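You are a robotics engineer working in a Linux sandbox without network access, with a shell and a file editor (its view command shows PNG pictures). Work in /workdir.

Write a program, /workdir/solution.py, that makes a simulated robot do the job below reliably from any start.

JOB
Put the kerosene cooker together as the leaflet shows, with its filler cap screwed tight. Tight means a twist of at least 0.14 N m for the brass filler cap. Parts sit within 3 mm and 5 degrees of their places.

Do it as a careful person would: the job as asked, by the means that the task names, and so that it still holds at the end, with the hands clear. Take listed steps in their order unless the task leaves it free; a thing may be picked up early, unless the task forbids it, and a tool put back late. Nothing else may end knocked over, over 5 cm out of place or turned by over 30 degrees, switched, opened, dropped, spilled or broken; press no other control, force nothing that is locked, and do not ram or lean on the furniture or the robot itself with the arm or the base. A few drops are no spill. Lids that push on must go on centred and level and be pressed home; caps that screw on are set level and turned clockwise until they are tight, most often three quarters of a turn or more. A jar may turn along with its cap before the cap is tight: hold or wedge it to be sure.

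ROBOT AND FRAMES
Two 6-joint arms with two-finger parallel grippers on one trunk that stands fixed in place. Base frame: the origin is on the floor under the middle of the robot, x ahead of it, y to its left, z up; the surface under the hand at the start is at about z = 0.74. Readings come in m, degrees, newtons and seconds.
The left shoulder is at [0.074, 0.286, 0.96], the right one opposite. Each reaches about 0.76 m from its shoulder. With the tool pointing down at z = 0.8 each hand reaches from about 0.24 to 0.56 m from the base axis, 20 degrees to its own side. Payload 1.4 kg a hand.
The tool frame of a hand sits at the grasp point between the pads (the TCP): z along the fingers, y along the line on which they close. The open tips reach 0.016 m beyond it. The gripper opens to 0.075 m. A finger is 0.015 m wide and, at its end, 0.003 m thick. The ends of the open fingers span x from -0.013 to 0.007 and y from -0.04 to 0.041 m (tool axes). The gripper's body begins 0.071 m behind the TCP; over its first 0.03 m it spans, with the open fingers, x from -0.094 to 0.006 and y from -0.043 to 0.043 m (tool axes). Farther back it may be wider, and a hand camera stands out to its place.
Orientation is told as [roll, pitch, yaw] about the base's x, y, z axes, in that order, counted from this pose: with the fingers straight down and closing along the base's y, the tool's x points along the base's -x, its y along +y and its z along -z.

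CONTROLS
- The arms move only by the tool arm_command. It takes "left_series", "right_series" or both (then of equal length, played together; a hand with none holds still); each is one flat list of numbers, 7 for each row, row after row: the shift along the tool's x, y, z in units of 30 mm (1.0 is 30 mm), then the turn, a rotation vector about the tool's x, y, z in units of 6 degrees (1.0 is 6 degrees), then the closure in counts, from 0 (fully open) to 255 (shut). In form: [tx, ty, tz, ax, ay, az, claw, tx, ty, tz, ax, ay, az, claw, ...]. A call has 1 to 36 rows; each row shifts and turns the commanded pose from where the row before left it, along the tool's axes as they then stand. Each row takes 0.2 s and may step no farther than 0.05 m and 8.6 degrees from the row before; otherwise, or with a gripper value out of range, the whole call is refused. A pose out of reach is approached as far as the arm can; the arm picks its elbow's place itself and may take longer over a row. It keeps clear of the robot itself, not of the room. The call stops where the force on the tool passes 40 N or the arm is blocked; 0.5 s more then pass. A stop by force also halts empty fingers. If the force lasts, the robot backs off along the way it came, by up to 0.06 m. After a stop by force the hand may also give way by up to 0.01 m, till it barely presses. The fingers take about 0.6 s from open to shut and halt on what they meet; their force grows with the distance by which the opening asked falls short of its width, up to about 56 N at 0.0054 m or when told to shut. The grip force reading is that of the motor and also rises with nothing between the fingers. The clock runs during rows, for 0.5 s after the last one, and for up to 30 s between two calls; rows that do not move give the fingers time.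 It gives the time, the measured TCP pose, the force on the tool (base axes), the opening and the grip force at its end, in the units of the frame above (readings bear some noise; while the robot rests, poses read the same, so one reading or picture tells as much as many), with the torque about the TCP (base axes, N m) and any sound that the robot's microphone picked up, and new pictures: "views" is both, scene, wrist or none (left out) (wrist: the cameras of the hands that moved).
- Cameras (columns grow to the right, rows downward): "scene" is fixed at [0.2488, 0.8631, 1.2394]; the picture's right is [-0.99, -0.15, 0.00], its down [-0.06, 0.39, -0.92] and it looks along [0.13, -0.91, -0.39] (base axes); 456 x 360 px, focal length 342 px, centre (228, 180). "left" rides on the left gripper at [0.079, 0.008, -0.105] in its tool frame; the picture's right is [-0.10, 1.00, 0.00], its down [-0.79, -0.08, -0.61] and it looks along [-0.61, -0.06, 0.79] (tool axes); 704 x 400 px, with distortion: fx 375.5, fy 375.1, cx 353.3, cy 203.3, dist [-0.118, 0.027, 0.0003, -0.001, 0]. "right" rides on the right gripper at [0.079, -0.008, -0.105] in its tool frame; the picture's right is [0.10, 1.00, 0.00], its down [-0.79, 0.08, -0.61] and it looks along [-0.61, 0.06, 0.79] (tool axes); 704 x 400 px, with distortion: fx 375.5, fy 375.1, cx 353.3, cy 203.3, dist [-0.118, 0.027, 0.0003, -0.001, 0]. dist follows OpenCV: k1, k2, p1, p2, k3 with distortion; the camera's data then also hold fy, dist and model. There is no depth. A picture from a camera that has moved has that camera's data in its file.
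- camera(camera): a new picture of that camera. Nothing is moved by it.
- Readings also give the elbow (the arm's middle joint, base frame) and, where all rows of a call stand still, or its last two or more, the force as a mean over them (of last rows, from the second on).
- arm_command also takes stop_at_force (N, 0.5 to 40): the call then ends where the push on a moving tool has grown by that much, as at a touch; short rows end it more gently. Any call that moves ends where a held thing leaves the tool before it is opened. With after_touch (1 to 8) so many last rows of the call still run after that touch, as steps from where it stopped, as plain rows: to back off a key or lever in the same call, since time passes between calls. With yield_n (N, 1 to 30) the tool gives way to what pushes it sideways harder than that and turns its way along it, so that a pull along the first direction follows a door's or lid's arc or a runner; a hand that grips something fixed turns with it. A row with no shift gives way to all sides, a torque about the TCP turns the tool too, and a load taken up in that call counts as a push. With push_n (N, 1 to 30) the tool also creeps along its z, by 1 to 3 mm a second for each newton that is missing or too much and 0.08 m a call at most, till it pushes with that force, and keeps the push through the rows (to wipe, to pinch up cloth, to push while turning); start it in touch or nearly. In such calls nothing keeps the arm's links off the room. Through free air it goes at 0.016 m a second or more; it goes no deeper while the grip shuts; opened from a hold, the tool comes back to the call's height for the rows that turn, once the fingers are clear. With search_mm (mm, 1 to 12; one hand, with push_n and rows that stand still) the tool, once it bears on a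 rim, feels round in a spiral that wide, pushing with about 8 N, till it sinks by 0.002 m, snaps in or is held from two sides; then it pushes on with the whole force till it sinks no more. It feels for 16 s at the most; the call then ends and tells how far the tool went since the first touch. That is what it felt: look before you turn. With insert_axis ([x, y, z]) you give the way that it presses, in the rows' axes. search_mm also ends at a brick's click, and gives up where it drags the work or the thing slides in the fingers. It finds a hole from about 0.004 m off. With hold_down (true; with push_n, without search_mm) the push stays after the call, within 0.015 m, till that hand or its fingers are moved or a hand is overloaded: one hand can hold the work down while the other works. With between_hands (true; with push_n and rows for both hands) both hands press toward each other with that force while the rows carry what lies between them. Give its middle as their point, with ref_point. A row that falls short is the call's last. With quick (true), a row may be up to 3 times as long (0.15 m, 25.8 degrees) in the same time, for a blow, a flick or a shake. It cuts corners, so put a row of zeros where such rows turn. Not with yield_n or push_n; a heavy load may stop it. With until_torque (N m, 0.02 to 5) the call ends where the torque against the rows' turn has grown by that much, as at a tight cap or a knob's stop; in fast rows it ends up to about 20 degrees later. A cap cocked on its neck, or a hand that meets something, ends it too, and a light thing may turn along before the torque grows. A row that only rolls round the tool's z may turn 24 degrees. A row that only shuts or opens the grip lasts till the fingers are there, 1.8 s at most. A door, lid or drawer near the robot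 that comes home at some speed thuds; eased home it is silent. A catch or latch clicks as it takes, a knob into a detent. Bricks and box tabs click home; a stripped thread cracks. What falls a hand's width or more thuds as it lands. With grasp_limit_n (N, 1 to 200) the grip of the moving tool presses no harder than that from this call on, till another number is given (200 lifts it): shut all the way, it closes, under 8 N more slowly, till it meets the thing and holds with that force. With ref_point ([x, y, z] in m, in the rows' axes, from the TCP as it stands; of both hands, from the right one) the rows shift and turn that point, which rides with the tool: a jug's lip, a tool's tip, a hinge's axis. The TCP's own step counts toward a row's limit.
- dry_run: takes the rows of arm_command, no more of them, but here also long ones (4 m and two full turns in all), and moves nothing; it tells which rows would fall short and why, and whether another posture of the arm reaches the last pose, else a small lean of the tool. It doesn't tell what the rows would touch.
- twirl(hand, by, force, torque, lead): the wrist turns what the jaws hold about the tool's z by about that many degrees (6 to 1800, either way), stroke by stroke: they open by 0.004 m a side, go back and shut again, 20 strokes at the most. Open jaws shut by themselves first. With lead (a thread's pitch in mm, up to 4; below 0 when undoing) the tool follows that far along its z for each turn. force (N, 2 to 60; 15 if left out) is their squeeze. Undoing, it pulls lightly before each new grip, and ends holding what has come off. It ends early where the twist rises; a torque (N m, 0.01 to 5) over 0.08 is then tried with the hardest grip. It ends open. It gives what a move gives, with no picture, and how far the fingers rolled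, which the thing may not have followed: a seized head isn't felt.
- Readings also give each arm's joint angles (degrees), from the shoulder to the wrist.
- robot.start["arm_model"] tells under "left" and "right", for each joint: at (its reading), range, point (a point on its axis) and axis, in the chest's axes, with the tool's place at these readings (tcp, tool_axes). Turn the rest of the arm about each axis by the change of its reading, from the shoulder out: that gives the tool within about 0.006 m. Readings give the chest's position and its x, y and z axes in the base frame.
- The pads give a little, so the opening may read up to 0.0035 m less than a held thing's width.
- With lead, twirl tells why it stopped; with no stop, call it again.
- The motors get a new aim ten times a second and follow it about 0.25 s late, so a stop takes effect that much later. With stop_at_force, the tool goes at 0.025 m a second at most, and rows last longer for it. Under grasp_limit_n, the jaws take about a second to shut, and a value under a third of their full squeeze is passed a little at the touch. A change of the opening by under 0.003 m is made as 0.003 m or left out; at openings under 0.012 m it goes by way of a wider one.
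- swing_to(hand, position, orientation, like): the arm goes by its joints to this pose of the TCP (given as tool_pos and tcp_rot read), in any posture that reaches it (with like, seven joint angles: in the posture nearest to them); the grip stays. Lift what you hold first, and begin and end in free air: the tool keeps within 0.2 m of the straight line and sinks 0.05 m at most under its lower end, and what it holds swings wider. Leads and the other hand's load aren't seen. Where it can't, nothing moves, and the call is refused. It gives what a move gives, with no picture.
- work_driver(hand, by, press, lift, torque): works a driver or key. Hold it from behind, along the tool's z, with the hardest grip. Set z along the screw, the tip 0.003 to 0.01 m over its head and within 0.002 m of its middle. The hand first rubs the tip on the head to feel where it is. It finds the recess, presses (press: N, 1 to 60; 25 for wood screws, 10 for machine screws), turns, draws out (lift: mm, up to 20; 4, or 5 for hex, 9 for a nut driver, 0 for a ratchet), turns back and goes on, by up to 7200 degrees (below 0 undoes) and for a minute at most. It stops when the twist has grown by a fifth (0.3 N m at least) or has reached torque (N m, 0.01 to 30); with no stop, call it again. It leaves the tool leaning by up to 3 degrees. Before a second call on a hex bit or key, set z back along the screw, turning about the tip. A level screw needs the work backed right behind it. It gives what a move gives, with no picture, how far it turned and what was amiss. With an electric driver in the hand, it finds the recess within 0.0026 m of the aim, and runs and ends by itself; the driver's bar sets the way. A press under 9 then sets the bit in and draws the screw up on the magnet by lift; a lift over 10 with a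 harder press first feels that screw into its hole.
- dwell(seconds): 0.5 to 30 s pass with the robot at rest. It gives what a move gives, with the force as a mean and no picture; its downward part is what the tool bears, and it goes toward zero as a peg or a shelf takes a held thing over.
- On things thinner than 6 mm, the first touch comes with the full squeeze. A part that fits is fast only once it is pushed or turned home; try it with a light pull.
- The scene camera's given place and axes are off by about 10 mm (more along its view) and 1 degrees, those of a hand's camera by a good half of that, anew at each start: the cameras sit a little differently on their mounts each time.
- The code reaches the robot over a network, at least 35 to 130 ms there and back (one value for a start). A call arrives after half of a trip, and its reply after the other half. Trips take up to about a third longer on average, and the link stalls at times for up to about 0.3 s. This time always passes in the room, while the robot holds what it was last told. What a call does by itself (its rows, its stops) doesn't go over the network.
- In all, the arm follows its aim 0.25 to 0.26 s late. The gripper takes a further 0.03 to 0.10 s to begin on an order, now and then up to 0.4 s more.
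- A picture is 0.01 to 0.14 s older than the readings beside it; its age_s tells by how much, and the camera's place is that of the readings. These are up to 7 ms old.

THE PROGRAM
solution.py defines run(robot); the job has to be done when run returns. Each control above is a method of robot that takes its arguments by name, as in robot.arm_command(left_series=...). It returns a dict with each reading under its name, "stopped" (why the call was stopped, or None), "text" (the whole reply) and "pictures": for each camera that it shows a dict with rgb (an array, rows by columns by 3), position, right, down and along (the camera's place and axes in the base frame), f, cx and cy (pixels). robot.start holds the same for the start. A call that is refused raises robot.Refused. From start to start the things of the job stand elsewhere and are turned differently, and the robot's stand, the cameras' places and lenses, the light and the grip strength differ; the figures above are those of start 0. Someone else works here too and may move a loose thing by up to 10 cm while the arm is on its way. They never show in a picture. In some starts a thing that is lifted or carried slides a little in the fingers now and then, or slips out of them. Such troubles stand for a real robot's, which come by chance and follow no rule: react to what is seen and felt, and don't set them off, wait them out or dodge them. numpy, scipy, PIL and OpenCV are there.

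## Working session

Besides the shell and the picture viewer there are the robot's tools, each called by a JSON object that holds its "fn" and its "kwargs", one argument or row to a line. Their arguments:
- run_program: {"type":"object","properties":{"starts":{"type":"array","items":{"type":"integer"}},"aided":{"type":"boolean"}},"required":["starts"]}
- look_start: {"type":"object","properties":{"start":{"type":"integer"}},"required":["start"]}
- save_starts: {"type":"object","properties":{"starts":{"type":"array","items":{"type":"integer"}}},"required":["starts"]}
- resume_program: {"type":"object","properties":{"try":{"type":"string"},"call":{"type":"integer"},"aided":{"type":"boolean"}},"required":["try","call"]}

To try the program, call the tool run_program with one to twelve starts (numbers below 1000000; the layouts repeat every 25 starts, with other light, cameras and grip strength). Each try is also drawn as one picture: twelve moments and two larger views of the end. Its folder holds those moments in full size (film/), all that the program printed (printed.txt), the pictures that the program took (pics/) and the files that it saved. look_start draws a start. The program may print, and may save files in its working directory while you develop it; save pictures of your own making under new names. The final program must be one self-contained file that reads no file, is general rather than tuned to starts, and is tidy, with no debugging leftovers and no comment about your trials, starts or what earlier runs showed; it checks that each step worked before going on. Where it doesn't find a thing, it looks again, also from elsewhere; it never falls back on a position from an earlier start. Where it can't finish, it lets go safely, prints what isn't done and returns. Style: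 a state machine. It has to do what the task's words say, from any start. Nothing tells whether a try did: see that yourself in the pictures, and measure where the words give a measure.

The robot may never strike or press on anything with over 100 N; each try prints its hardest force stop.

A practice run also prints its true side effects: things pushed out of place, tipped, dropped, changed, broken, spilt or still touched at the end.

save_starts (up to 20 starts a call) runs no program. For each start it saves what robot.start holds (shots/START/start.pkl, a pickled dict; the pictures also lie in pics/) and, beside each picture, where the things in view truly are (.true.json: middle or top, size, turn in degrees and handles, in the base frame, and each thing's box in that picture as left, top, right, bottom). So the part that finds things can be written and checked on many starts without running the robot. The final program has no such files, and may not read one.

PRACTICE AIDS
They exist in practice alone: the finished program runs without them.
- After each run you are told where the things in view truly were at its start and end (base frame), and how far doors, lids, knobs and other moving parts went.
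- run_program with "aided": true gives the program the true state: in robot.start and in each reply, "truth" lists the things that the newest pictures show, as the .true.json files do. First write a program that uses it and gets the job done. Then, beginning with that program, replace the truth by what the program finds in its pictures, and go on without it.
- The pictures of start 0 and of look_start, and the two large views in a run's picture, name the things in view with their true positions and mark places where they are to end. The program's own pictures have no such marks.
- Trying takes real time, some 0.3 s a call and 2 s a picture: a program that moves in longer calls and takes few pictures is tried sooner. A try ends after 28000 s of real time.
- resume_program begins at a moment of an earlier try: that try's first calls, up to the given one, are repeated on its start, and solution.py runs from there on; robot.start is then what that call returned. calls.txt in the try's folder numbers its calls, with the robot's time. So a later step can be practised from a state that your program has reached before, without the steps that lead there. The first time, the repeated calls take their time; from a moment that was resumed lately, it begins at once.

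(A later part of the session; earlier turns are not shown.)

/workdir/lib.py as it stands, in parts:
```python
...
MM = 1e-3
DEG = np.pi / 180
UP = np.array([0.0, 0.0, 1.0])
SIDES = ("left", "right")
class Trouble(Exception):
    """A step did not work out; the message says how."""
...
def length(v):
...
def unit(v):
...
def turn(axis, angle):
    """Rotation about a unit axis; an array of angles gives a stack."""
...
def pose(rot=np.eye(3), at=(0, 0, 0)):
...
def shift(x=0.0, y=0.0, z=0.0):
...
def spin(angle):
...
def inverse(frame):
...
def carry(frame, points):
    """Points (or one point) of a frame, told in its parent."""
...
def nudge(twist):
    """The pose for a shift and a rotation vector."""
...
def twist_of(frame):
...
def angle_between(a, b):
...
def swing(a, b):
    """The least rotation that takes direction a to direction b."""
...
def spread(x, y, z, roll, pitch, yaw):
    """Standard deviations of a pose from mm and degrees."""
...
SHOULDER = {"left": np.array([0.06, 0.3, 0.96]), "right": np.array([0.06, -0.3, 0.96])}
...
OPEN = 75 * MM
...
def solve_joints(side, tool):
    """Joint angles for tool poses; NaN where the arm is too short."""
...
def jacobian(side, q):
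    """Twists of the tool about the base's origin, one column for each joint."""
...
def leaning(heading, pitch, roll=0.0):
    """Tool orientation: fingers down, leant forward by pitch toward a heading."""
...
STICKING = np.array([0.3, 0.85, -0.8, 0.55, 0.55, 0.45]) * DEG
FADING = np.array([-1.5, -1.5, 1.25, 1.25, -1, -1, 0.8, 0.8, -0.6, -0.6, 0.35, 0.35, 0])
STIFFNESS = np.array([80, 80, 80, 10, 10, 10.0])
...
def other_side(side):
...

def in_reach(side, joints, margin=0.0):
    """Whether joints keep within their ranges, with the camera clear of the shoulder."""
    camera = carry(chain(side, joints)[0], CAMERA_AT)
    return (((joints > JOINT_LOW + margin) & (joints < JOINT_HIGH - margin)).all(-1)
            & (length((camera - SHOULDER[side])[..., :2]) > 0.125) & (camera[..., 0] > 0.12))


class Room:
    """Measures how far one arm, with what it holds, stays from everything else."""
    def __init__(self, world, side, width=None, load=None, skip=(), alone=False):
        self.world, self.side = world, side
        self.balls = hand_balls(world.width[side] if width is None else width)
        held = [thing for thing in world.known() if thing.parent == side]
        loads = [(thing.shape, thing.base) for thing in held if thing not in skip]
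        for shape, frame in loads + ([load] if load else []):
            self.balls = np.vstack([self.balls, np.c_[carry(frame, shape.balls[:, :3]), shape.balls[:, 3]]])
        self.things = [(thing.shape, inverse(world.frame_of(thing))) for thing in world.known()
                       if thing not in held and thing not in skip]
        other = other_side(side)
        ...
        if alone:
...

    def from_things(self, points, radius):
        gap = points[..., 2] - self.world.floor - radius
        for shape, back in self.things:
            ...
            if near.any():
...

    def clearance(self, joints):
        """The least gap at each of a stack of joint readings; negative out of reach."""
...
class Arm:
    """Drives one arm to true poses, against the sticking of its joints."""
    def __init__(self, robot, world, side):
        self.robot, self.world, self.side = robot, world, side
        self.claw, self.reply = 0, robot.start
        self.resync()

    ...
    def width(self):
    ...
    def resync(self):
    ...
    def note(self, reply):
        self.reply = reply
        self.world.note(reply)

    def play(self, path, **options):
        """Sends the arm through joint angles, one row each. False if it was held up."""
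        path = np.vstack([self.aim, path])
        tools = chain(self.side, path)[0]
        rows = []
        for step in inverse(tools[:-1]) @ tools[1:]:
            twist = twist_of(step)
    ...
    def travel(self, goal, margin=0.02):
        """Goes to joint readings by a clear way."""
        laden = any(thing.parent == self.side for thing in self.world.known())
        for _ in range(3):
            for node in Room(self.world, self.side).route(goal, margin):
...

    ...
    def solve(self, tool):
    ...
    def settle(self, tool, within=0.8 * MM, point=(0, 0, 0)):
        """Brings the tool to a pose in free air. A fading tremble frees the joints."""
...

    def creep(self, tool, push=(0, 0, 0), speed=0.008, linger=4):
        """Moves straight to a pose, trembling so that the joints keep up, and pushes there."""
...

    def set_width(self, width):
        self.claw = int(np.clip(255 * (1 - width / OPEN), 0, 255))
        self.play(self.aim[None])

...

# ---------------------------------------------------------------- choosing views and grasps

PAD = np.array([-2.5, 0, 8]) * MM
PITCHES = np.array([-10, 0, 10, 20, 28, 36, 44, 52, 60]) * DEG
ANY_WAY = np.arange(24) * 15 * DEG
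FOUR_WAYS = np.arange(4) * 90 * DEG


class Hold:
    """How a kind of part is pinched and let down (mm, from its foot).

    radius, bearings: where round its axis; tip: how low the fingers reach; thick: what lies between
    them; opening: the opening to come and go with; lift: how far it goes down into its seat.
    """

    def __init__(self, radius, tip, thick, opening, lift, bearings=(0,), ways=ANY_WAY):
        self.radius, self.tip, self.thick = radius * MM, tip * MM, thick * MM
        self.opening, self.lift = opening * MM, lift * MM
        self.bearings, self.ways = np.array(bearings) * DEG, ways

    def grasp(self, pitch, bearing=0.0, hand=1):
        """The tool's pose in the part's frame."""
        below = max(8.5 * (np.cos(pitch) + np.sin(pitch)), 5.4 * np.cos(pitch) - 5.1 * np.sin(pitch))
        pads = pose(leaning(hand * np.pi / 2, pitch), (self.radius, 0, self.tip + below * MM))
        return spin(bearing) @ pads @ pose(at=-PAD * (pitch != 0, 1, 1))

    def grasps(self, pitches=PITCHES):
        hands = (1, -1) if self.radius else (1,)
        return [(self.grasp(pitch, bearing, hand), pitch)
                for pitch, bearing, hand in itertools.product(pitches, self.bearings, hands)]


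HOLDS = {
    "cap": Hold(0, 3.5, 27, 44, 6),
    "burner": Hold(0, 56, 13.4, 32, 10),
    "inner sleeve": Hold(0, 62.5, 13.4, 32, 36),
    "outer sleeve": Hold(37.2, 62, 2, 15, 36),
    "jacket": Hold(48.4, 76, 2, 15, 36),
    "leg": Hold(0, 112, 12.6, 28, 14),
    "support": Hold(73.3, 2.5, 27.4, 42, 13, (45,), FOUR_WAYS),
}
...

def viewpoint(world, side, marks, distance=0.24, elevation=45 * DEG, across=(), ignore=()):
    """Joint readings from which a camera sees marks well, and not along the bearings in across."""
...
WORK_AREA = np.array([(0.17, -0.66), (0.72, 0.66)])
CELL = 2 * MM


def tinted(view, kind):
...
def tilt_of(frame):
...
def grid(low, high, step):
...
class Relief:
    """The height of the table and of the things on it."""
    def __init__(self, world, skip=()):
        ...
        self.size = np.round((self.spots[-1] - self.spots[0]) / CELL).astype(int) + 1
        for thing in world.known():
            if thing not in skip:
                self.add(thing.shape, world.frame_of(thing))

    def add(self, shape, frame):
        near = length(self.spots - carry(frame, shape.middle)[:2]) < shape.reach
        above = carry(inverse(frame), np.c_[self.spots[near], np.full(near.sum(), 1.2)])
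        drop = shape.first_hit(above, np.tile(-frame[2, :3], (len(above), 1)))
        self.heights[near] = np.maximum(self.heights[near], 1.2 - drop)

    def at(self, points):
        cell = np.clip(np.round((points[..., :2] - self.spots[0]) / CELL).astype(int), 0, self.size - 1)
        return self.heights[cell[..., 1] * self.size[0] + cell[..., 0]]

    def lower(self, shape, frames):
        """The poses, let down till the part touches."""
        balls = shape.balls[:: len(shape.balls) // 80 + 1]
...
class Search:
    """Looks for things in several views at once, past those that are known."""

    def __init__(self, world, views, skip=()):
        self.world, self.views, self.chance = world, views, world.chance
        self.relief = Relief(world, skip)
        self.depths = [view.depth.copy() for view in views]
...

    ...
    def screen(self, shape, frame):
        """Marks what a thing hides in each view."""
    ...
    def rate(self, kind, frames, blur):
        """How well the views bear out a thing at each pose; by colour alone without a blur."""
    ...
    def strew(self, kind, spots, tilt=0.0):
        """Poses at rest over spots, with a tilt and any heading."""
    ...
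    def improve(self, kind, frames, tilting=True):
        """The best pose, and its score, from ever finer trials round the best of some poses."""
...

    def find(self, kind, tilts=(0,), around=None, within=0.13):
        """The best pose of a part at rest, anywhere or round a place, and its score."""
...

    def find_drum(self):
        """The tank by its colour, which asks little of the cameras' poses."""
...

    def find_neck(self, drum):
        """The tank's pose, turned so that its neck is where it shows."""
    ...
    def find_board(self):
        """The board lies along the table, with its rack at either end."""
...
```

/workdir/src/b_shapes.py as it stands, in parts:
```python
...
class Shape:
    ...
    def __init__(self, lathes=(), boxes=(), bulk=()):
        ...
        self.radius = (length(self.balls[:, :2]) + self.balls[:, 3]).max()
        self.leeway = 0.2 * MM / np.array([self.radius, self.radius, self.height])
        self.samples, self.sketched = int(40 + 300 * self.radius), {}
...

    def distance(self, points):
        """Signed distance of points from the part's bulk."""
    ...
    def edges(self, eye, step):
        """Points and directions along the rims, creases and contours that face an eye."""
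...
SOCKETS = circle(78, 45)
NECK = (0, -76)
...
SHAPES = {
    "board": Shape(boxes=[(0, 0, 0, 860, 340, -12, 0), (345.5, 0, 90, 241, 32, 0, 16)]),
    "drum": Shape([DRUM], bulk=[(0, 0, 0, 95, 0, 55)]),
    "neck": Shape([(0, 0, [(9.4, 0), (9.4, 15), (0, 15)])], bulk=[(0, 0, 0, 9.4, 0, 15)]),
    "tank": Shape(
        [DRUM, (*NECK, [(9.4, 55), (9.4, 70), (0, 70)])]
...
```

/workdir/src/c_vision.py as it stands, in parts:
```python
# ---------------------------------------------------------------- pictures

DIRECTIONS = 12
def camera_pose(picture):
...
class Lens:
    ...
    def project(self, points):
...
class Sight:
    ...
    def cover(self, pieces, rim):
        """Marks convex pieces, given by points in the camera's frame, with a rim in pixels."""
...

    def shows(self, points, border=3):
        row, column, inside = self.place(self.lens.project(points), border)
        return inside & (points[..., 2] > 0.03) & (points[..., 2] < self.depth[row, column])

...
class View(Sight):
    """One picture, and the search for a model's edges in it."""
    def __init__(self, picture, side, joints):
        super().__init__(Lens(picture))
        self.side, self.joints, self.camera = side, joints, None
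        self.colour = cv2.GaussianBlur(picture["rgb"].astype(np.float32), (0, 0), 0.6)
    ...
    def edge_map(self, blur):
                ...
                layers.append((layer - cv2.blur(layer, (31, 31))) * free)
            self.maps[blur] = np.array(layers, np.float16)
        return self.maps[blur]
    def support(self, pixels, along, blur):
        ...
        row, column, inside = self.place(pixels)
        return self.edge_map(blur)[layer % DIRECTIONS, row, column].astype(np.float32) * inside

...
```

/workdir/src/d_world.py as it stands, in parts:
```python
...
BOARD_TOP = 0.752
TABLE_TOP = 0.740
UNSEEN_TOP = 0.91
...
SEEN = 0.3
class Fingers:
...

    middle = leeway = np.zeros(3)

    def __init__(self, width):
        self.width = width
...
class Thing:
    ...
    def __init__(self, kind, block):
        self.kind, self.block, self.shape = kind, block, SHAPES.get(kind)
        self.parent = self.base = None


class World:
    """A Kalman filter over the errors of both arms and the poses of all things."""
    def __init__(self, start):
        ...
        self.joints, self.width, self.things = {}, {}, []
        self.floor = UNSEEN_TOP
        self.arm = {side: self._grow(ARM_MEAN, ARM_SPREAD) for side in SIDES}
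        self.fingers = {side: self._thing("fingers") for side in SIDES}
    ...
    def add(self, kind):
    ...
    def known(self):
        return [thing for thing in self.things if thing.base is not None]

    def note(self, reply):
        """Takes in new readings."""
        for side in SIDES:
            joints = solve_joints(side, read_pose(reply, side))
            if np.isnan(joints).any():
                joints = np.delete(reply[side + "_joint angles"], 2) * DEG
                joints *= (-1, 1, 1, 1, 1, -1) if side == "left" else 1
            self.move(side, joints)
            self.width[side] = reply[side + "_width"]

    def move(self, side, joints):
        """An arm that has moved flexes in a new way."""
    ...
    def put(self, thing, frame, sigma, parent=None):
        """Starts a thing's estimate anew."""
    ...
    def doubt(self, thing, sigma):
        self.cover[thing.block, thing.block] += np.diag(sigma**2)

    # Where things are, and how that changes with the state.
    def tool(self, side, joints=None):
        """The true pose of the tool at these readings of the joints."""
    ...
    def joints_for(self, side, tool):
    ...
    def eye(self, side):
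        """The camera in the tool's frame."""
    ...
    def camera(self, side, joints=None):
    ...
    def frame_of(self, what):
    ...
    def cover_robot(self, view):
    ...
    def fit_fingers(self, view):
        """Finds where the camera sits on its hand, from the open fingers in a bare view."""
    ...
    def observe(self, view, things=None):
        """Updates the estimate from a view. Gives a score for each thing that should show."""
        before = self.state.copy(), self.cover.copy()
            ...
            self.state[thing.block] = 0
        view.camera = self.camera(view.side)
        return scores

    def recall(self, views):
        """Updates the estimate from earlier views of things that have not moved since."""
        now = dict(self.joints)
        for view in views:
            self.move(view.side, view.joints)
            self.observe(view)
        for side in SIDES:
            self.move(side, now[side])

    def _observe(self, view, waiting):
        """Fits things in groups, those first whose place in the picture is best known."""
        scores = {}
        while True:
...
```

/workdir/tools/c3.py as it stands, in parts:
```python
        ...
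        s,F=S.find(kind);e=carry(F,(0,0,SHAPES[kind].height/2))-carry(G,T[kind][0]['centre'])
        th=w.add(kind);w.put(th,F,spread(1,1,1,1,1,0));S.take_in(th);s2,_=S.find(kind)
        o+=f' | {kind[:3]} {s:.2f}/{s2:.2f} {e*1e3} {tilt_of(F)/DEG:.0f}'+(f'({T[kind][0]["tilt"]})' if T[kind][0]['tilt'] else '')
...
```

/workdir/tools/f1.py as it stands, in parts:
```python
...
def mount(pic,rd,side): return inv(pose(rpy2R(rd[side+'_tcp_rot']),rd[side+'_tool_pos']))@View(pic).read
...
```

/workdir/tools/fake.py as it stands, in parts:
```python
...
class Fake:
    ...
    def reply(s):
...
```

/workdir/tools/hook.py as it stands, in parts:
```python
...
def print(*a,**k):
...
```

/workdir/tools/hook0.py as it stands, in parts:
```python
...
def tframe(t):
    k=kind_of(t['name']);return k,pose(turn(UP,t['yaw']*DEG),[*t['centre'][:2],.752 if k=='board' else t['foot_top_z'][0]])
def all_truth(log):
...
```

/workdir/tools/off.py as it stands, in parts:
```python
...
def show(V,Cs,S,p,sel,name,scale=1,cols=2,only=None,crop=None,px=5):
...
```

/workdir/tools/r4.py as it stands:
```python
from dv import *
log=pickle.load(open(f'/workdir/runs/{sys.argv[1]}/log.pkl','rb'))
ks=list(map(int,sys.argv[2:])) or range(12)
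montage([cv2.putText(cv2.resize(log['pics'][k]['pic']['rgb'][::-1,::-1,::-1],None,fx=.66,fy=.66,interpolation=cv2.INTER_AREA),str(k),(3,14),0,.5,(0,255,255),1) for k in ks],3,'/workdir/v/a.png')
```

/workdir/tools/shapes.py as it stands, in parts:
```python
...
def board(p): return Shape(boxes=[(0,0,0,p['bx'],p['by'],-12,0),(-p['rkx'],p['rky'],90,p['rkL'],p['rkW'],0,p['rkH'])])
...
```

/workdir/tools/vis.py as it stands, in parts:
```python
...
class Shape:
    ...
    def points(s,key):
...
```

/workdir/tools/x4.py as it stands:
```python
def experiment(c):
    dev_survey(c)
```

```bash
cd /workdir/tools; export OMP_NUM_THREADS=1; sed -i 's/s2,_=S.find(kind)/s2,F2=S.find(kind);o+=f" [[{F2[:3,3]*1e3} {(F2-F)[:3,3]*1e3}]]" if s2>.2 else ""/' c3.py; (python3 c3.py 4 5 6 8 9 18 > /tmp/o1 &  python3 c3.py 10 13 15 17 19 > /tmp/o2; wait); cat /tmp/o1 /tmp/o2; python3 r4.py 015_start11; python3 -c "
import pickle
from hook0 import *
for t in all_truth(pickle.load(open('/workdir/runs/015_start11/log.pkl','rb'))): print(t['name'],t['centre'],t['tilt'])"
```

```text
4: 0.28 0.24 0.22 0.20 | jac 0.57/0.04 [-0.  1.  0.] 0 | sup 0.33/0.10 [0. 0. 0.] 0 [[[470. 418. 757.] [-5. -3.  5.]]] | out 0.49/0.37 [-2.  1.  0.] 0 | bur 0.32/0.09 [-0.  1.  0.] 0 | inn 0.41/0.11 [-2. -0.  0.] 0 [[[ 235. -305.  778.] [-3.  0. 26.]]] | cap 0.35/0.24 [3. 1. 0.] 0 t29
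5: 0.32 0.23 0.22 0.18 | jac 0.56/0.00 [-0.  2.  0.] 0 | sup 0.32/0.10 [2. 1. 0.] 0 [[[486. 334. 758.] [-5. -2.  6.]]] | out 0.48/0.33 [-1.  1.  0.] 0 | bur 0.33/0.08 [-0.  1.  0.] 0 | inn 0.40/0.10 [-2.  0.  0.] 0 | cap 0.50/0.18 [ 1. -0.  0.] 0 t26
6: 0.28 0.22 0.18 0.14 | jac 0.53/0.01 [2. 1. 0.] 0 | sup 0.26/0.08 [0. 0. 0.] 0 | out 0.44/0.08 [2. 1. 0.] 0 | bur 0.31/0.09 [1. 1. 0.] 0 | inn 0.35/0.11 [1. 0. 0.] 0 | cap 0.46/0.12 [-0.  0.  0.] 0 t25
8: 0.23 0.23 0.21 0.20 | jac 0.55/0.15 [0. 0. 0.] 0 | sup 0.30/0.11 [ 0. -0.  0.] 0 [[[570. 259. 753.] [1. 1. 1.]]] | out 0.51/0.38 [-0. -0.  0.] 0 | bur 0.33/0.09 [-0. -0.  0.] 0 | inn 0.40/0.09 [-1. -1.  0.] 0 | cap 0.46/0.18 [-0. -1.  0.] 0 t25
9: 0.25 0.23 0.22 0.19 | jac 0.60/0.02 [1. 0. 0.] 0 | sup 0.33/0.08 [ 0. -0.  0.] 0 | out 0.46/0.09 [-0. -0.  0.] 0 | bur 0.31/0.07 [-0.  0.  0.] 0 | inn 0.40/0.17 [-0. -0.  0.] 0 | cap 0.48/0.11 [ 0. -1.  0.] 0 t24
18: 0.25 0.22 0.18 0.19 [[[537. 252. 753.] [-0.  0.  1.]]] | jac 0.54/0.43 [ 3. -1.  0.] 0 | sup 0.29/0.10 [-2. -2.  0.] 0 | out 0.40/0.20 [3. 0. 0.] 0 | bur 0.31/0.08 [-0.  0.  0.] 0 | inn 0.34/0.12 [ 2. -0.  0.] 0 | cap 0.39/0.13 [-2.  1. -1.] 34(31) t23
10: 0.25 0.19 0.19 0.17 | jac 0.56/0.03 [2. 0. 0.] 0 | sup 0.29/0.08 [-0. -1.  0.] 0 [[[583. 414. 752.] [-0. -0.  0.]]] | out 0.44/0.23 [2. 0. 0.] 0 | bur 0.32/0.08 [1. 2. 0.] 0 | inn 0.38/0.15 [1. 1. 0.] 0 | cap 0.45/0.17 [-0. -0.  0.] 0 t29
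13: 0.23 0.19 0.23 0.18 | jac 0.59/0.09 [ 2. -0.  0.] 0 | sup 0.31/0.11 [-2.  1.  0.] 0 [[[519. 274. 753.] [-0.  1.  1.]]] | out 0.53/0.42 [2. 0. 0.] 0 | bur 0.33/0.07 [1. 1. 0.] 0 | inn 0.41/0.07 [1. 1. 0.] 0 | cap 0.35/0.19 [-0. -0.  0.] 0 t25
15: 0.28 0.24 0.21 0.20 | jac 0.53/0.16 [1. 0. 0.] 0 | sup 0.32/0.09 [ 0. -0.  0.] 0 [[[575. 394. 758.] [-6. -1.  6.]]] | out 0.38/0.26 [ 0. -0.  0.] 0 | bur 0.31/0.07 [-0.  0.  0.] 0 | inn 0.30/0.11 [-1.  0.  0.] 0 | cap 0.48/0.10 [ 0. -1.  0.] 0 t25
17: 0.28 0.24 0.20 0.17 | jac 0.56/0.03 [-1.  1.  0.] 0 | sup 0.32/0.09 [-0. -0.  0.] 0 [[[574. 312. 752.] [-3. -1. -0.]]] | out 0.48/0.30 [-2.  0.  0.] 0 | bur 0.30/0.08 [-2. -1.  0.] 0 | inn 0.49/0.10 [-0. -1.  0.] 0 | cap 0.31/0.09 [ 3. -0.  0.] 0 t24
19: 0.25 0.26 0.20 0.18 | jac 0.58/0.02 [ 2. -0.  0.] 0 | sup 0.24/0.06 [-3. -1.  0.] 10(9) [[[516. 403. 757.] [-6. -5.  5.]]] | out 0.45/0.31 [ 2. -0.  0.] 0 | bur 0.34/0.10 [1. 0. 0.] 0 | inn 0.47/0.13 [-0. -1.  0.] 0 | cap 0.39/0.11 [-3. -1.  0.] 0 t25
teal kerosene tank [0.442, -0.088, 0.787] 0
wick burner [0.261, 0.016, 0.791] 0
capped inner sleeve [0.331, 0.278, 0.791] 0
pierced outer sleeve [0.534, 0.255, 0.789] 0
red heat jacket [0.476, 0.109, 0.797] 0
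cooker leg [0.294, -0.431, 0.827] 0
cooker leg [0.364, -0.432, 0.827] 0
cooker leg [0.434, -0.433, 0.827] 0
cooker leg [0.504, -0.433, 0.827] 0
black pan support [0.528, -0.324, 0.765] 0
brass filler cap [0.231, -0.503, 0.762] 0
cream work board [0.402, -0.087, 0.754] 0
```

View /workdir/v/a.png

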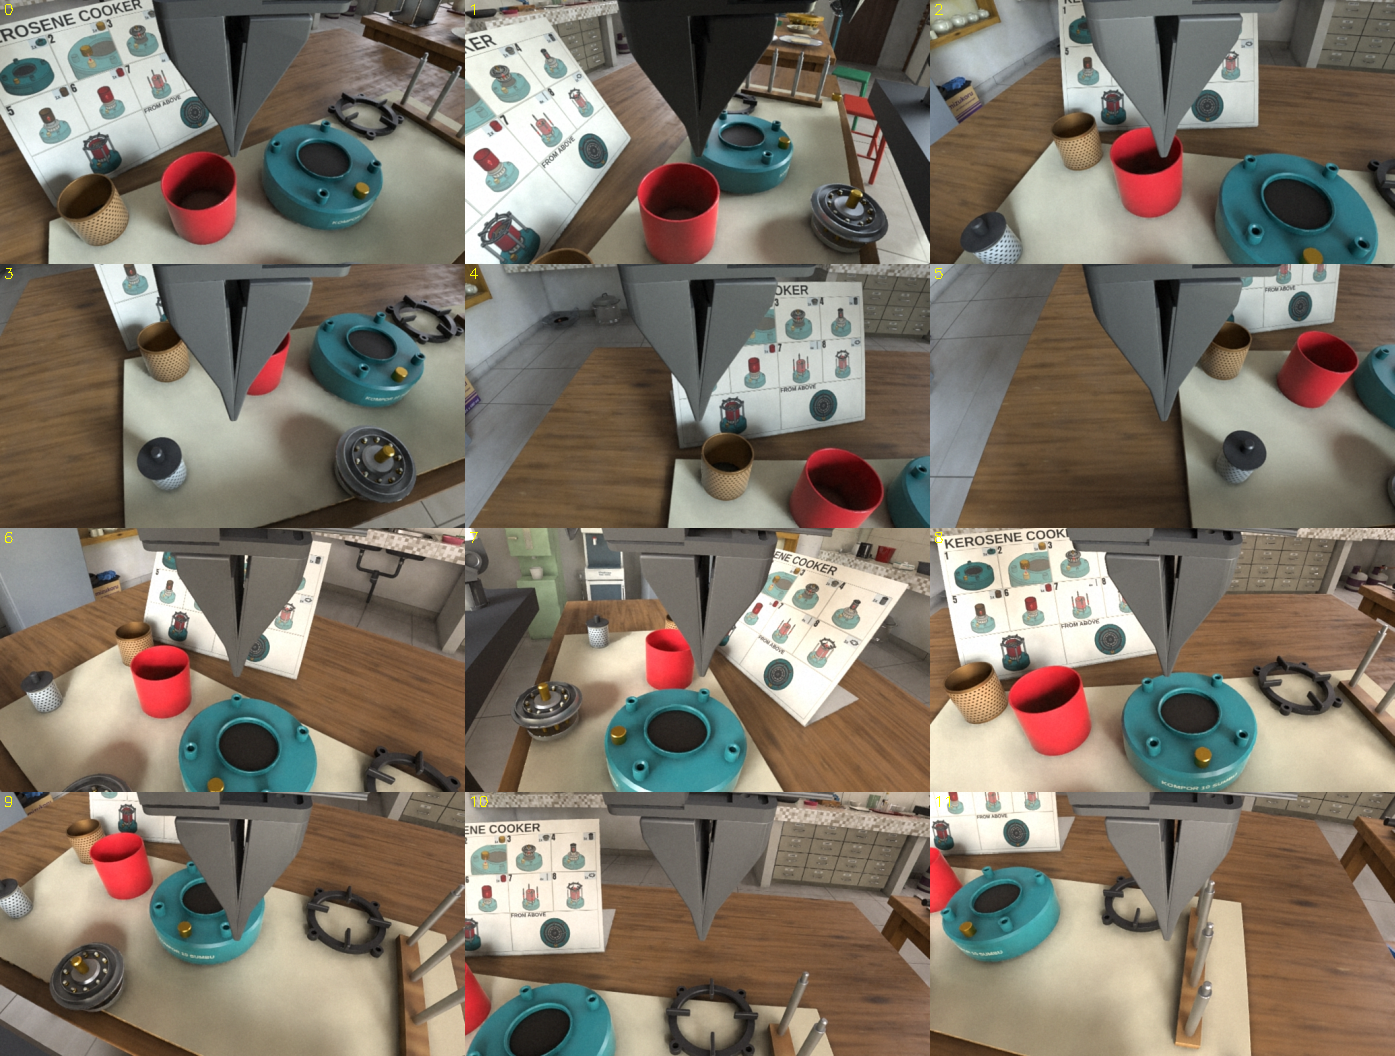

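```bash
cd /workdir; mkdir -p bak; cp -r src bak/src1; python3 - <<'E'
def sub(p,*pairs):
    s=open(p).read()
    for a,b in pairs:
        assert s.count(a)==1,(p,a,s.count(a));s=s.replace(a,b)
    open(p,'w').write(s)
sub('src/b_shapes.py',
('''        self.leeway =''','''        self.round = not boxes and not any(at.any() for at, _ in self.lathes)
        self.leeway ='''),
('''    def distance(self, points):''','''    def marks(self, frame, count=24):
        """A few points spread over the part at a pose."""
        return carry(frame, self.balls[np.linspace(0, len(self.balls) - 1, count).astype(int), :3])

    def flipped(self, frame):
        """The pose that fills the same place the other way up."""
        return frame @ pose(turn((1, 0, 0), np.pi), (0, 0, self.height))

    def distance(self, points):'''))
sub('src/c_vision.py',
('''self.side, self.joints, self.camera = side, joints, None''','''self.side, self.joints, self.camera, self.scores = side, joints, None, {}'''),
('''np.array(layers, np.float16)''','''np.round(100 * np.array(layers)).astype(np.int8)'''),
('''[layer % DIRECTIONS, row, column].astype(np.float32) * inside''','''[layer % DIRECTIONS, row, column] * inside / 100'''))
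sub('src/d_world.py',
('''        self.parent = self.base = None
''','''        self.parent = self.base = self.last_place = None
        self.missed = 0
'''),
('''        self.cover[thing.block, thing.block] += np.diag(sigma**2)
''','''        turns = not (thing.shape and thing.shape.round)
        self.cover[thing.block, thing.block] += np.diag(sigma**2 * (1, 1, 1, 1, 1, turns))

    def lose(self, thing):
        """Forgets a thing's pose, but for a hint of where to look first."""
        if thing.base is not None:
            thing.last_place = carry(self.frame_of(thing), thing.shape.middle)
        thing.parent = thing.base = None
'''),
('''    middle = leeway = np.zeros(3)
''','''    middle = leeway = np.zeros(3)
    round = False
'''),
('''        return [thing for thing in self.things if thing.base is not None]
''','''        return [thing for thing in self.things
                if thing.base is not None and getattr(thing.parent, "base", 0) is not None]

    def held(self, side):
        return [thing for thing in self.things if thing.parent == side]

    def floor(self):
        """How high things may reach whose places are not known."""
        missing = [thing for thing in self.things if thing.base is None]
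        if not self.things or any(thing.kind in ("tank", "board") for thing in missing):
            return UNSEEN_TOP
        return max([BOARD_TOP + max(t.shape.height, t.shape.radius) for t in missing], default=TABLE_TOP)
'''),
('''        self.floor = UNSEEN_TOP
''',''),
('''        view.camera = self.camera(view.side)
        return scores
''','''        view.camera = self.camera(view.side)
        view.scores |= scores

    def follow(self, view, thing):
        """Whether a thing shows in a view, where it is thought to be or a little off."""
        for sigma in (spread(3, 3, 3, 3, 3, 3), spread(7, 7, 7, 8, 8, 8)):
            if not 0 <= view.scores.get(thing, -1) < SEEN:
                break
            before = self.cover.copy()
            self.doubt(thing, sigma)
            self.observe(view, [thing])
            if view.scores[thing] < SEEN:
                self.cover = before
        return view.scores.get(thing, 0) >= SEEN
'''),
('''"""Updates the estimate from a view. Gives a score for each thing that should show."""''','''"""Updates the estimate from a view, which gets a score for each thing that should show."""'''))
sub('src/e_arm.py',
('''        held = [thing for thing in world.known() if thing.parent == side]
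''','''        self.floor, held = world.floor(), world.held(side)
'''),
('self.world.floor - radius','self.floor - radius'),
('''        self.claw, self.reply = 0, robot.start
''','''        self.claw, self.reply, self.way_out = 0, robot.start, None
'''),
('''        self.world.note(reply)

''','''        self.world.note(reply)
        for thing in self.world.held(self.side):
            if self.width < 0.4 * HOLDS[thing.kind].thick:
                self.world.lose(thing)
                self.resync()
                raise Trouble(f"the {thing.kind} slipped out of the fingers")

'''),
('''        laden = any(thing.parent == self.side for thing in self.world.known())
''','''        laden = self.world.held(self.side)
'''))
s=open('src/e_arm.py').read()
s=s[:s.index('    def creep(')]+'''    def effort(self, force, point):
        """How far the joints are to be told past their place to exert a force at a point."""
        return jacobian(self.side, self.aim).T @ np.r_[force, np.cross(point, force)] / STIFFNESS

    def bear(self, weight, point):
        """Takes up a weight that acts at a point, or with a negative one gives it off."""
        aim = self.aim
        self.play(aim + self.effort(weight * UP, point) + FADING[8:, None] * STICKING)
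        self.aim = aim

    def creep(self, tool, speed=0.008):
        """Moves straight to a pose, trembling so that the joints keep up."""
        start = self.world.tool(self.side, self.aim)
        step = twist_of(inverse(start) @ tool)
        count = int(max(length(step[:3]), 0.1 * length(step[3:])) / (0.2 * speed)) + 1
        along = np.minimum(np.arange(1, count + 5) / count, 1)
        path = self.solve(np.array([start @ nudge(part * step) for part in along]))
        tremble = np.where(np.arange(len(path)) % 4 < 2, 0.95, -0.95)
        return self.play(np.vstack([path + tremble[:, None] * STICKING,
                                    path[-1] + FADING[6:, None] * STICKING]))

    def press(self, force, point):
        """Presses down at a point for a moment, trembling, and lets the joints go slack again."""
        goal = self.aim + self.effort(-force * UP, point)
        self.play(goal + np.r_[1, 1, -1, -1, FADING[2:]][:, None] * STICKING)
        self.play(self.joints + FADING[8:, None] * STICKING)

    def sweep(self, tools, push=0.0):
        """Follows poses briskly while pushing down, and comes to rest free of the joints' friction."""
        path = self.solve(tools)
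        lead = 0.8 * abs(STICKING) * np.tanh(np.gradient(path, axis=0) / (0.05 * DEG))
        path = path + self.effort(-push * UP, tools[-1][:3, 3])
        if not self.play(np.vstack([path + lead, path[-1] + FADING[4:, None] * STICKING])):
            raise Trouble(f"the {self.side} hand is held up")

    def back_off(self):
        """Leaves a tight place by the way it came."""
        way, self.way_out = self.way_out, None
        if way is not None:
            self.creep(pose(at=way) @ self.tool, 0.025)
            self.resync()

    def set_width(self, width):
        self.claw = int(np.clip(255 * (1 - width / OPEN), 0, 255))
        self.rest()

    def grip(self, force=200):
        self.claw = 255
        self.play(np.tile(self.aim, (5, 1)), grasp_limit_n=force)

    def rest(self):
        self.play(self.aim[None])

    def photo(self):
        picture = self.robot.camera(camera=self.side)["pictures"][self.side]
        joints = solve_joints(self.side, camera_pose(picture) @ inverse(self.world.mount[self.side]))
        if not np.isnan(joints).any():
            self.world.move(self.side, joints)
        view = View(picture, self.side, self.joints.copy())
        self.world.cover_robot(view)
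        return view


'''
open('src/e_arm.py','w').write(s)

s=open('src/f_plan.py').read()
vp=s[s.index('def viewpoint('):]
open('src/f_plan.py','w').write('''# ---------------------------------------------------------------- choosing views and grasps

PAD = np.array([-2.5, 0, 8]) * MM
PITCHES = np.array([-10, 0, 10, 20, 28, 36, 44, 52, 60]) * DEG
STEEP_PITCHES = np.array([-70, -60, -52, -44, -36, -20, 70, 80]) * DEG
ANY_WAY = np.arange(24) * 15 * DEG
FOUR_WAYS = np.arange(4) * 90 * DEG


class Hold:
    """How a kind of part is pinched and let down (mm from its foot, N, degrees).

    radius, bearing: where round its axis; tip: how low the fingers reach; thick: what lies between
    them; opening: the opening to come and go with; clear: how far over its seat it is free of other
    parts; lead: how far it goes down into its seat; tilts: how it can rest on a table.
    """

    def __init__(self, radius, tip, thick, opening, clear, lead, weight, tilts, bearing=0):
        self.radius, self.tip, self.thick = radius * MM, tip * MM, thick * MM
        self.opening, self.clear, self.lead = opening * MM, clear * MM, lead * MM
        self.weight, self.tilts, self.bearing = weight, np.array(tilts) * DEG, bearing * DEG
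        self.ways = FOUR_WAYS if bearing else ANY_WAY

    def grasp(self, pitch, hand=1):
        """The tool's pose in the part's frame."""
        below = max(8.5 * (np.cos(pitch) + np.sin(pitch)), 5.4 * np.cos(pitch) - 5.1 * np.sin(pitch))
        pads = pose(leaning(hand * np.pi / 2, pitch), (self.radius, 0, self.tip + below * MM))
        return spin(self.bearing) @ pads @ pose(at=-PAD * (pitch != 0, 1, 1))

    def grasps(self, pitches):
        return [self.grasp(pitch, hand) for pitch in pitches for hand in ((1, -1) if self.radius else (1,))]


HOLDS = {
    "cap": Hold(0, 3.5, 27, 44, 6, 6, 0.3, (0, 180, 90)),
    "burner": Hold(0, 56, 13.4, 32, 10, 10, 2.5, (0, 74, 144)),
    "inner sleeve": Hold(0, 62.5, 13.4, 32, 35, 9, 1, (0, 87)),
    "outer sleeve": Hold(37.2, 62, 2, 15, 79, 8, 0.7, (0, 90)),
    "jacket": Hold(48.4, 76, 2, 15, 79, 8, 1.6, (0, 90)),
    "leg": Hold(0, 112, 12.6, 28, 14, 14, 0.4, (90, 50)),
    "support": Hold(73.3, 2.5, 27.4, 42, 14, 14, 2.6, (0, 180), 45),
}


def strain(joints):
    """A cost for postures with a stretched elbow or a wrist near its ends."""
    q = np.moveaxis(joints / DEG, -1, 0)
    return ((np.maximum(60 - q[2], 0) / 22) ** 2 + (np.maximum(abs(q[3]) - 70, 0) / 15) ** 2
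            + ((q[4] - 90) / 45) ** 2 + (q[5] / 90) ** 2 + (np.maximum(abs(q[5]) - 95, 0) / 12) ** 2)


def posture_costs(room, tools, heights, outward=UP, ample=6 * MM):
    """Cost of moving straight out from each of some tool poses, and back; inf if that can't be."""
    stack = np.array([pose(at=height * outward) @ tools for height in heights])
    joints = room.world.joints_for(room.side, stack)
    costs = np.full(len(tools), np.inf)
    fine = in_reach(room.side, joints, 2 * DEG).all(0)
    if fine.any():
        joints = joints[:, fine]
        gaps = room.clearance(joints.reshape(-1, 6)).reshape(len(heights), -1)
        tight = (np.maximum(1 - gaps / ample, 0) ** 2).mean(0) + np.maximum(1 - gaps[-1] / 0.015, 0) / 3
        costs[fine] = np.where(gaps.min(0) > 0.3 * MM, strain(joints).max(0) + 6 * tight, np.inf)
    return costs


def way_in(thing, frames, tools):
    """The direction from which the fingers come to a part, and from how far."""
    if tilt_of(frames).max() < 45 * DEG:
        return frames[..., :3, 2], thing.shape.height - HOLDS[thing.kind].tip
    return -tools[..., :3, 2], 0.025


def best_reach(room, thing, frames, grasp):
    """The cheapest of some poses of a loose part to have the fingers at: (cost, pose)."""
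    outward, depth = way_in(thing, frames, frames @ grasp)
    costs = posture_costs(room, frames @ grasp, (0, 0.012, depth + 0.015), outward)
    return costs.min(), frames[costs.argmin()]


def best_seating(room, thing, seat, grasp):
    """The cheapest turn of a part about its axis on its seat: (cost, pose)."""
    hold = HOLDS[thing.kind]
    frames, top = seat @ spin(hold.ways), max(hold.clear, thing.shape.height - hold.tip)
    costs = posture_costs(room, frames @ grasp, (0, 0.012, top + 0.015))
    return costs.min(), frames[costs.argmin()]


def takings(world, thing, frame):
    """The grasps by which a part at a pose can be taken: (cost, side, turned pose, grasp)."""
    hold, upright = HOLDS[thing.kind], tilt_of(frame) < 45 * DEG
    grasps = hold.grasps(PITCHES if upright else np.r_[PITCHES, STEEP_PITCHES])
    if thing.kind == "cap" and not upright:
        grasps += [thing.shape.flipped(np.eye(4)) @ grasp for grasp in grasps]
    for side in SIDES:
        room = Room(world, side, hold.opening, skip=[thing], alone=True)
        room.things.append((thing.shape, inverse(frame)))
        for grasp in grasps:
            cost, turned = best_reach(room, thing, frame @ spin(hold.ways), grasp)
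            if np.isfinite(cost):
                yield cost, side, turned, grasp


def plan_seating(world, thing, frame, seat):
    """The best grasp to take a part straight to its seat, as in takings, or None."""
    rooms = {side: Room(world, side, HOLDS[thing.kind].opening, skip=[thing], alone=True) for side in SIDES}
    liked = (0 if thing.kind == "cap" else 20) * DEG
    plans = [(cost + best_seating(rooms[side], thing, seat, grasp)[0]
              + ((np.arcsin(grasp[2, 0]) - liked) / (30 * DEG)) ** 2, side, turned, grasp)
             for cost, side, turned, grasp in takings(world, thing, frame) if grasp[2, 2] < 0]
    return min((plan for plan in plans if np.isfinite(plan[0])), key=lambda plan: plan[0], default=None)


def free_places(world, thing, side, grasp):
    """Poses on the bare board at which a hand can set a part down: (cost, pose), one for each tilt."""
    hold, shape, relief = HOLDS[thing.kind], thing.shape, Relief(world, [thing])
    spots = grid((0.26, -0.42), (0.5, 0.42), 0.04)
    near = spots[:, None] + grid((-1, -1), (1.01, 1.01), 0.1) * (shape.reach + 0.03)
    spots = spots[(abs(relief.at(near) - BOARD_TOP) < MM).all(1)]
    room = Room(world, side, hold.opening, skip=[thing], alone=True)
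    spots = spots[np.argsort(length(spots - SHOULDER[side][:2] * (1, 0.5) - (0.3, 0)))[:8]]
    for tilt in (0, 9, -9, 90, -90, 100, -100) if len(spots) else ():
        if abs(tilt) < 45 or thing.kind == "cap":
            frames = spin(ANY_WAY) @ pose(turn((1, 0, 0), tilt * DEG)) @ spin(-hold.bearing)
            frames = (pose(at=np.c_[spots, np.zeros(len(spots))])[:, None] @ frames).reshape(-1, 4, 4)
            cost, frame = best_reach(room, thing, shift(z=MM) @ relief.lower(shape, frames), grasp)
            if np.isfinite(cost):
                yield cost + (tilt % 90 > 0) + 4 * (abs(tilt) > 45), frame


def plan_detour(world, thing, seat):
    """A grasp and a place to set a part down first, so that it can then go to its seat."""
    options = [(cost + more, side, turned, grasp, place)
               for cost, side, turned, grasp in takings(world, thing, world.frame_of(thing))
               for more, place in free_places(world, thing, side, grasp)]
    for option in sorted(options, key=lambda option: option[0])[:12]:
        place = option[-1]
        axis = UP if tilt_of(place) < 45 * DEG else unit(place[:3, 2] * (1, 1, 0))
        rested = pose(swing(place[:3, 2], axis) @ place[:3, :3], place[:3, 3])
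        if plan_seating(world, thing, Relief(world, [thing]).lower(thing.shape, rested), seat):
            return option
    raise Trouble(f"no grasp takes the {thing.kind} to its place")


'''+vp)

s=open('src/g_search.py').read()
a=s.index('    def find(self');b=s.index('    def find_drum')
s=s[:a]+'''    def find(self, kind, tilts=(0,), around=None):
        """The best pose of a part at rest, anywhere or round a place, and its score."""
        spots = grid(*WORK_AREA, 7 * MM) if around is None else grid(around[:2] - 0.15, around[:2] + 0.15, 4 * MM)
        trials = [self.strew(kind, np.tile(spots, (4 if np.sin(tilt) > 0.1 else 1, 1)), tilt) for tilt in tilts]
        return max((self.improve(kind, frames) for frames in trials), key=lambda found: found[0])

    def unseen(self, around=None):
        """Points in the likeliest patch that the views have shown least."""
        spots = grid(*WORK_AREA, 0.02)
        spots = np.c_[spots, self.relief.at(spots) + 0.01]
        seen = sum((view.shows(local, 12, depth) * np.minimum(0.35 / length(local), 1) ** 2
                    for view, depth in zip(self.views, self.depths)
                    for local in [carry(inverse(view.camera), spots)]), np.zeros(len(spots)))
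        likely = 0.15 + (spots[:, 2] > BOARD_TOP)
        if around is not None:
            likely = likely + 30 * np.exp(-(length(spots[:, :2] - around[:2]) / 0.12) ** 2)
        likely = likely * np.exp(-4 * seen)
        patches = np.exp(-(length(spots[:, None] - spots) / 0.11) ** 2) * likely
        patch = patches[patches.sum(1).argmax()]
        return self.chance.choice(spots, 30, p=patch / patch.sum())

'''+s[b:]
s=s.replace('''        for thing in world.known():
            if thing not in skip and thing.kind != "board":
                self.screen(thing.shape, world.frame_of(thing))

    def take_in(self, thing):
        frame = self.world.frame_of(thing)
        self.relief.add(thing.shape, frame)
        self.screen(thing.shape, frame)
''','''        for thing in world.known():
            if thing.kind != "board":
                self.screen(thing.shape, world.frame_of(thing))

    def place(self, thing, frame):
        """Enters a thing that was found into the estimate."""
        ground = self.relief.at(carry(frame, thing.shape.balls[:, :3]))
        level = np.sin(tilt_of(frame)) < 0.04 and np.ptp(ground) < MM
        if level:
            frame = pose(swing(frame[:3, 2], UP * np.sign(frame[2, 2])) @ frame[:3, :3], frame[:3, 3])
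            frame = self.relief.lower(thing.shape, frame)
        self.world.put(thing, frame, ON_LEVEL if level else ASKEW)
        thing.missed = 0
        self.relief.add(thing.shape, frame)
        self.screen(thing.shape, frame)
''')
s=s.replace('def __init__(self, world, views, skip=()):\n        self.world, self.views','def __init__(self, world, views):\n        self.world, self.views').replace('self.relief = Relief(world, skip)','self.relief = Relief(world)')
s=s.replace('''CELL = 2 * MM
''','''CELL = 2 * MM
ON_LEVEL, ASKEW = spread(3, 3, 0.3, 0.2, 0.2, 3), spread(3, 3, 3, 4, 4, 4)
''')
open('src/g_search.py','w').write(s)
sub('src/c_vision.py',('''    def shows(self, points, border=3):
        row, column, inside = self.place(self.lens.project(points), border)
        return inside & (points[..., 2] > 0.03) & (points[..., 2] < self.depth[row, column])''',
'''    def shows(self, points, border=3, depth=None):
        row, column, inside = self.place(self.lens.project(points), border)
        depth = self.depth if depth is None else depth
        return inside & (points[..., 2] > 0.03) & (points[..., 2] < depth[row, column])'''))
E
cat > src/h_job.py <<'E'
# ---------------------------------------------------------------- the two arms together

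# Poses of the left tool (place; heading, pitch, roll); the right one's are their mirror images.
HOME = ((0.27, 0.44, 1.0), (25, 15, 0))
SURVEY = [((0.36, 0.11, 1.02), (-25, 14, 0)), ((0.42, 0.2, 0.99), (-65, 22, 0)),
          ((0.33, 0.04, 0.99), (15, 16, 0)), ((0.27, 0.2, 0.99), (-12, 0, 0)),
          ((0.4, 0.3, 1.04), (4, 18, 0)), ((0.28, 0.39, 0.99), (0, 2, 0))]
RACK_HOLES = [shift(0.3455, y, 0.002) for y in (-0.105, -0.035, 0.035, 0.105)]
FOUND = {"support": 0.17, "leg": 0.12, "neck": 0.1, "board": 0.18, "drum": 0.4, "tank": 0.18}


def mirrored(side, place, angles):
    sign = 1 if side == "left" else -1
    heading, pitch, roll = np.array(angles) * DEG
    return pose(leaning(sign * heading, pitch, sign * roll), np.array(place) * (1, sign, 1))


def found(kind, score):
    return score > FOUND.get(kind, 0.22)


def demand(kind, score, frame):
    if not found(kind, score):
        raise Trouble(f"the {kind} is not to be seen")
    return frame


def bearing_of(view, point):
    ray = point - view.camera[:3, 3]
    return np.arctan2(ray[1], ray[0])


class Crew:
    """The two arms, their cameras and the estimate that they share."""

    def __init__(self, robot):
        self.world = World(robot.start)
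        self.arms = {side: Arm(robot, self.world, side) for side in SIDES}
        for side in SIDES:
            self.world.fit_fingers(View(robot.start["pictures"][side], side, self.world.joints[side]))
        self.tank, self.board = self.world.add("tank"), self.world.add("board")

    def park(self, side):
        arm = self.arms[side]
        goal = solve_joints(side, mirrored(side, *HOME))
        if abs(goal - arm.joints).max() > 5 * DEG:
            arm.travel(goal)

    def snap(self, side, focus=None):
        """Takes a picture and updates the estimate, trying hardest for one thing."""
        view = self.arms[side].photo()
        self.world.observe(view)
        if focus:
            self.world.follow(view, focus)
        for thing, score in view.scores.items():
            thing.missed = 0 if score >= SEEN else thing.missed + (score < 0.6 * SEEN)
        return view

    def look(self, side, marks, focus=None, **wishes):
        """Takes a picture of some points from a good place."""
        arm = self.arms[side]
        if arm.width > 2 * MM and not self.world.held(side):
            arm.claw = 255
        arm.travel(viewpoint(self.world, side, marks, **wishes))
        arm.rest()
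        return self.snap(side, focus)

    def tour(self, stray):
        """Pictures of the whole table, from places that stray so far from the usual ones."""
        views = []
        for side in SIDES:
            self.arms[side].claw = 255
            self.park(side)
        for side, arm in self.arms.items():
            for place, angles in SURVEY:
                aim = mirrored(side, place, angles + self.world.chance.uniform(-stray, stray, 3) * (1, 0.4, 0))
                arm.travel(solve_joints(side, aim))
                arm.rest()
                views.append(self.snap(side))
            self.park(side)
        return views

    def find_tank_and_board(self, views):
        """The tank's drum first shows how the arms err; then the rest can be told by its edges."""
        world, tank = self.world, self.tank
        tank.shape = SHAPES["drum"]
        try:
            world.put(tank, demand("drum", *Search(world, views).find_drum()), spread(20, 20, 0.3, 0.2, 0.2, 0))
            world.recall(views)
            for view in views:
                view.camera = world.camera(view.side, view.joints)
            search = Search(world, views)
            frame = demand("neck", *search.find_neck(world.frame_of(tank)))
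        finally:
            tank.shape = SHAPES["tank"]
            world.lose(tank)
        world.put(self.board, demand("board", *search.find_board()), spread(6, 6, 0.2, 0.05, 0.05, 1))
        world.put(tank, frame, ON_LEVEL)
        world.recall(views)

    def spot(self, search, thing, around):
        """The likeliest pose of a lost thing in the views of a search, with its score."""
        if thing is self.tank:
            score, frame = search.find("drum", around=around)
            return score, search.find_neck(frame)[1]
        best = search.find(thing.kind, HOLDS[thing.kind].tilts, around)
        if thing.kind == "leg":
            holes = self.world.frame_of(self.board) @ np.array(RACK_HOLES)
            scores = search.rate("leg", holes, 2)
            best = max(best, (scores.max(), holes[scores.argmax()]), key=lambda pair: pair[0])
        return best

    def seek(self, thing, views=()):
        """Looks for a thing from one place after another till two looks agree on it."""
        world, views, guess, doubted = self.world, list(views), None, []
        world.lose(thing)
        free = [side for side in SIDES if not world.held(side)]
        for looks in range(14):
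            search = Search(world, views)
            score, frame = self.spot(search, thing, thing.last_place if looks < 4 else None) if views else (0, np.eye(4))
            middle = carry(frame, thing.shape.middle)
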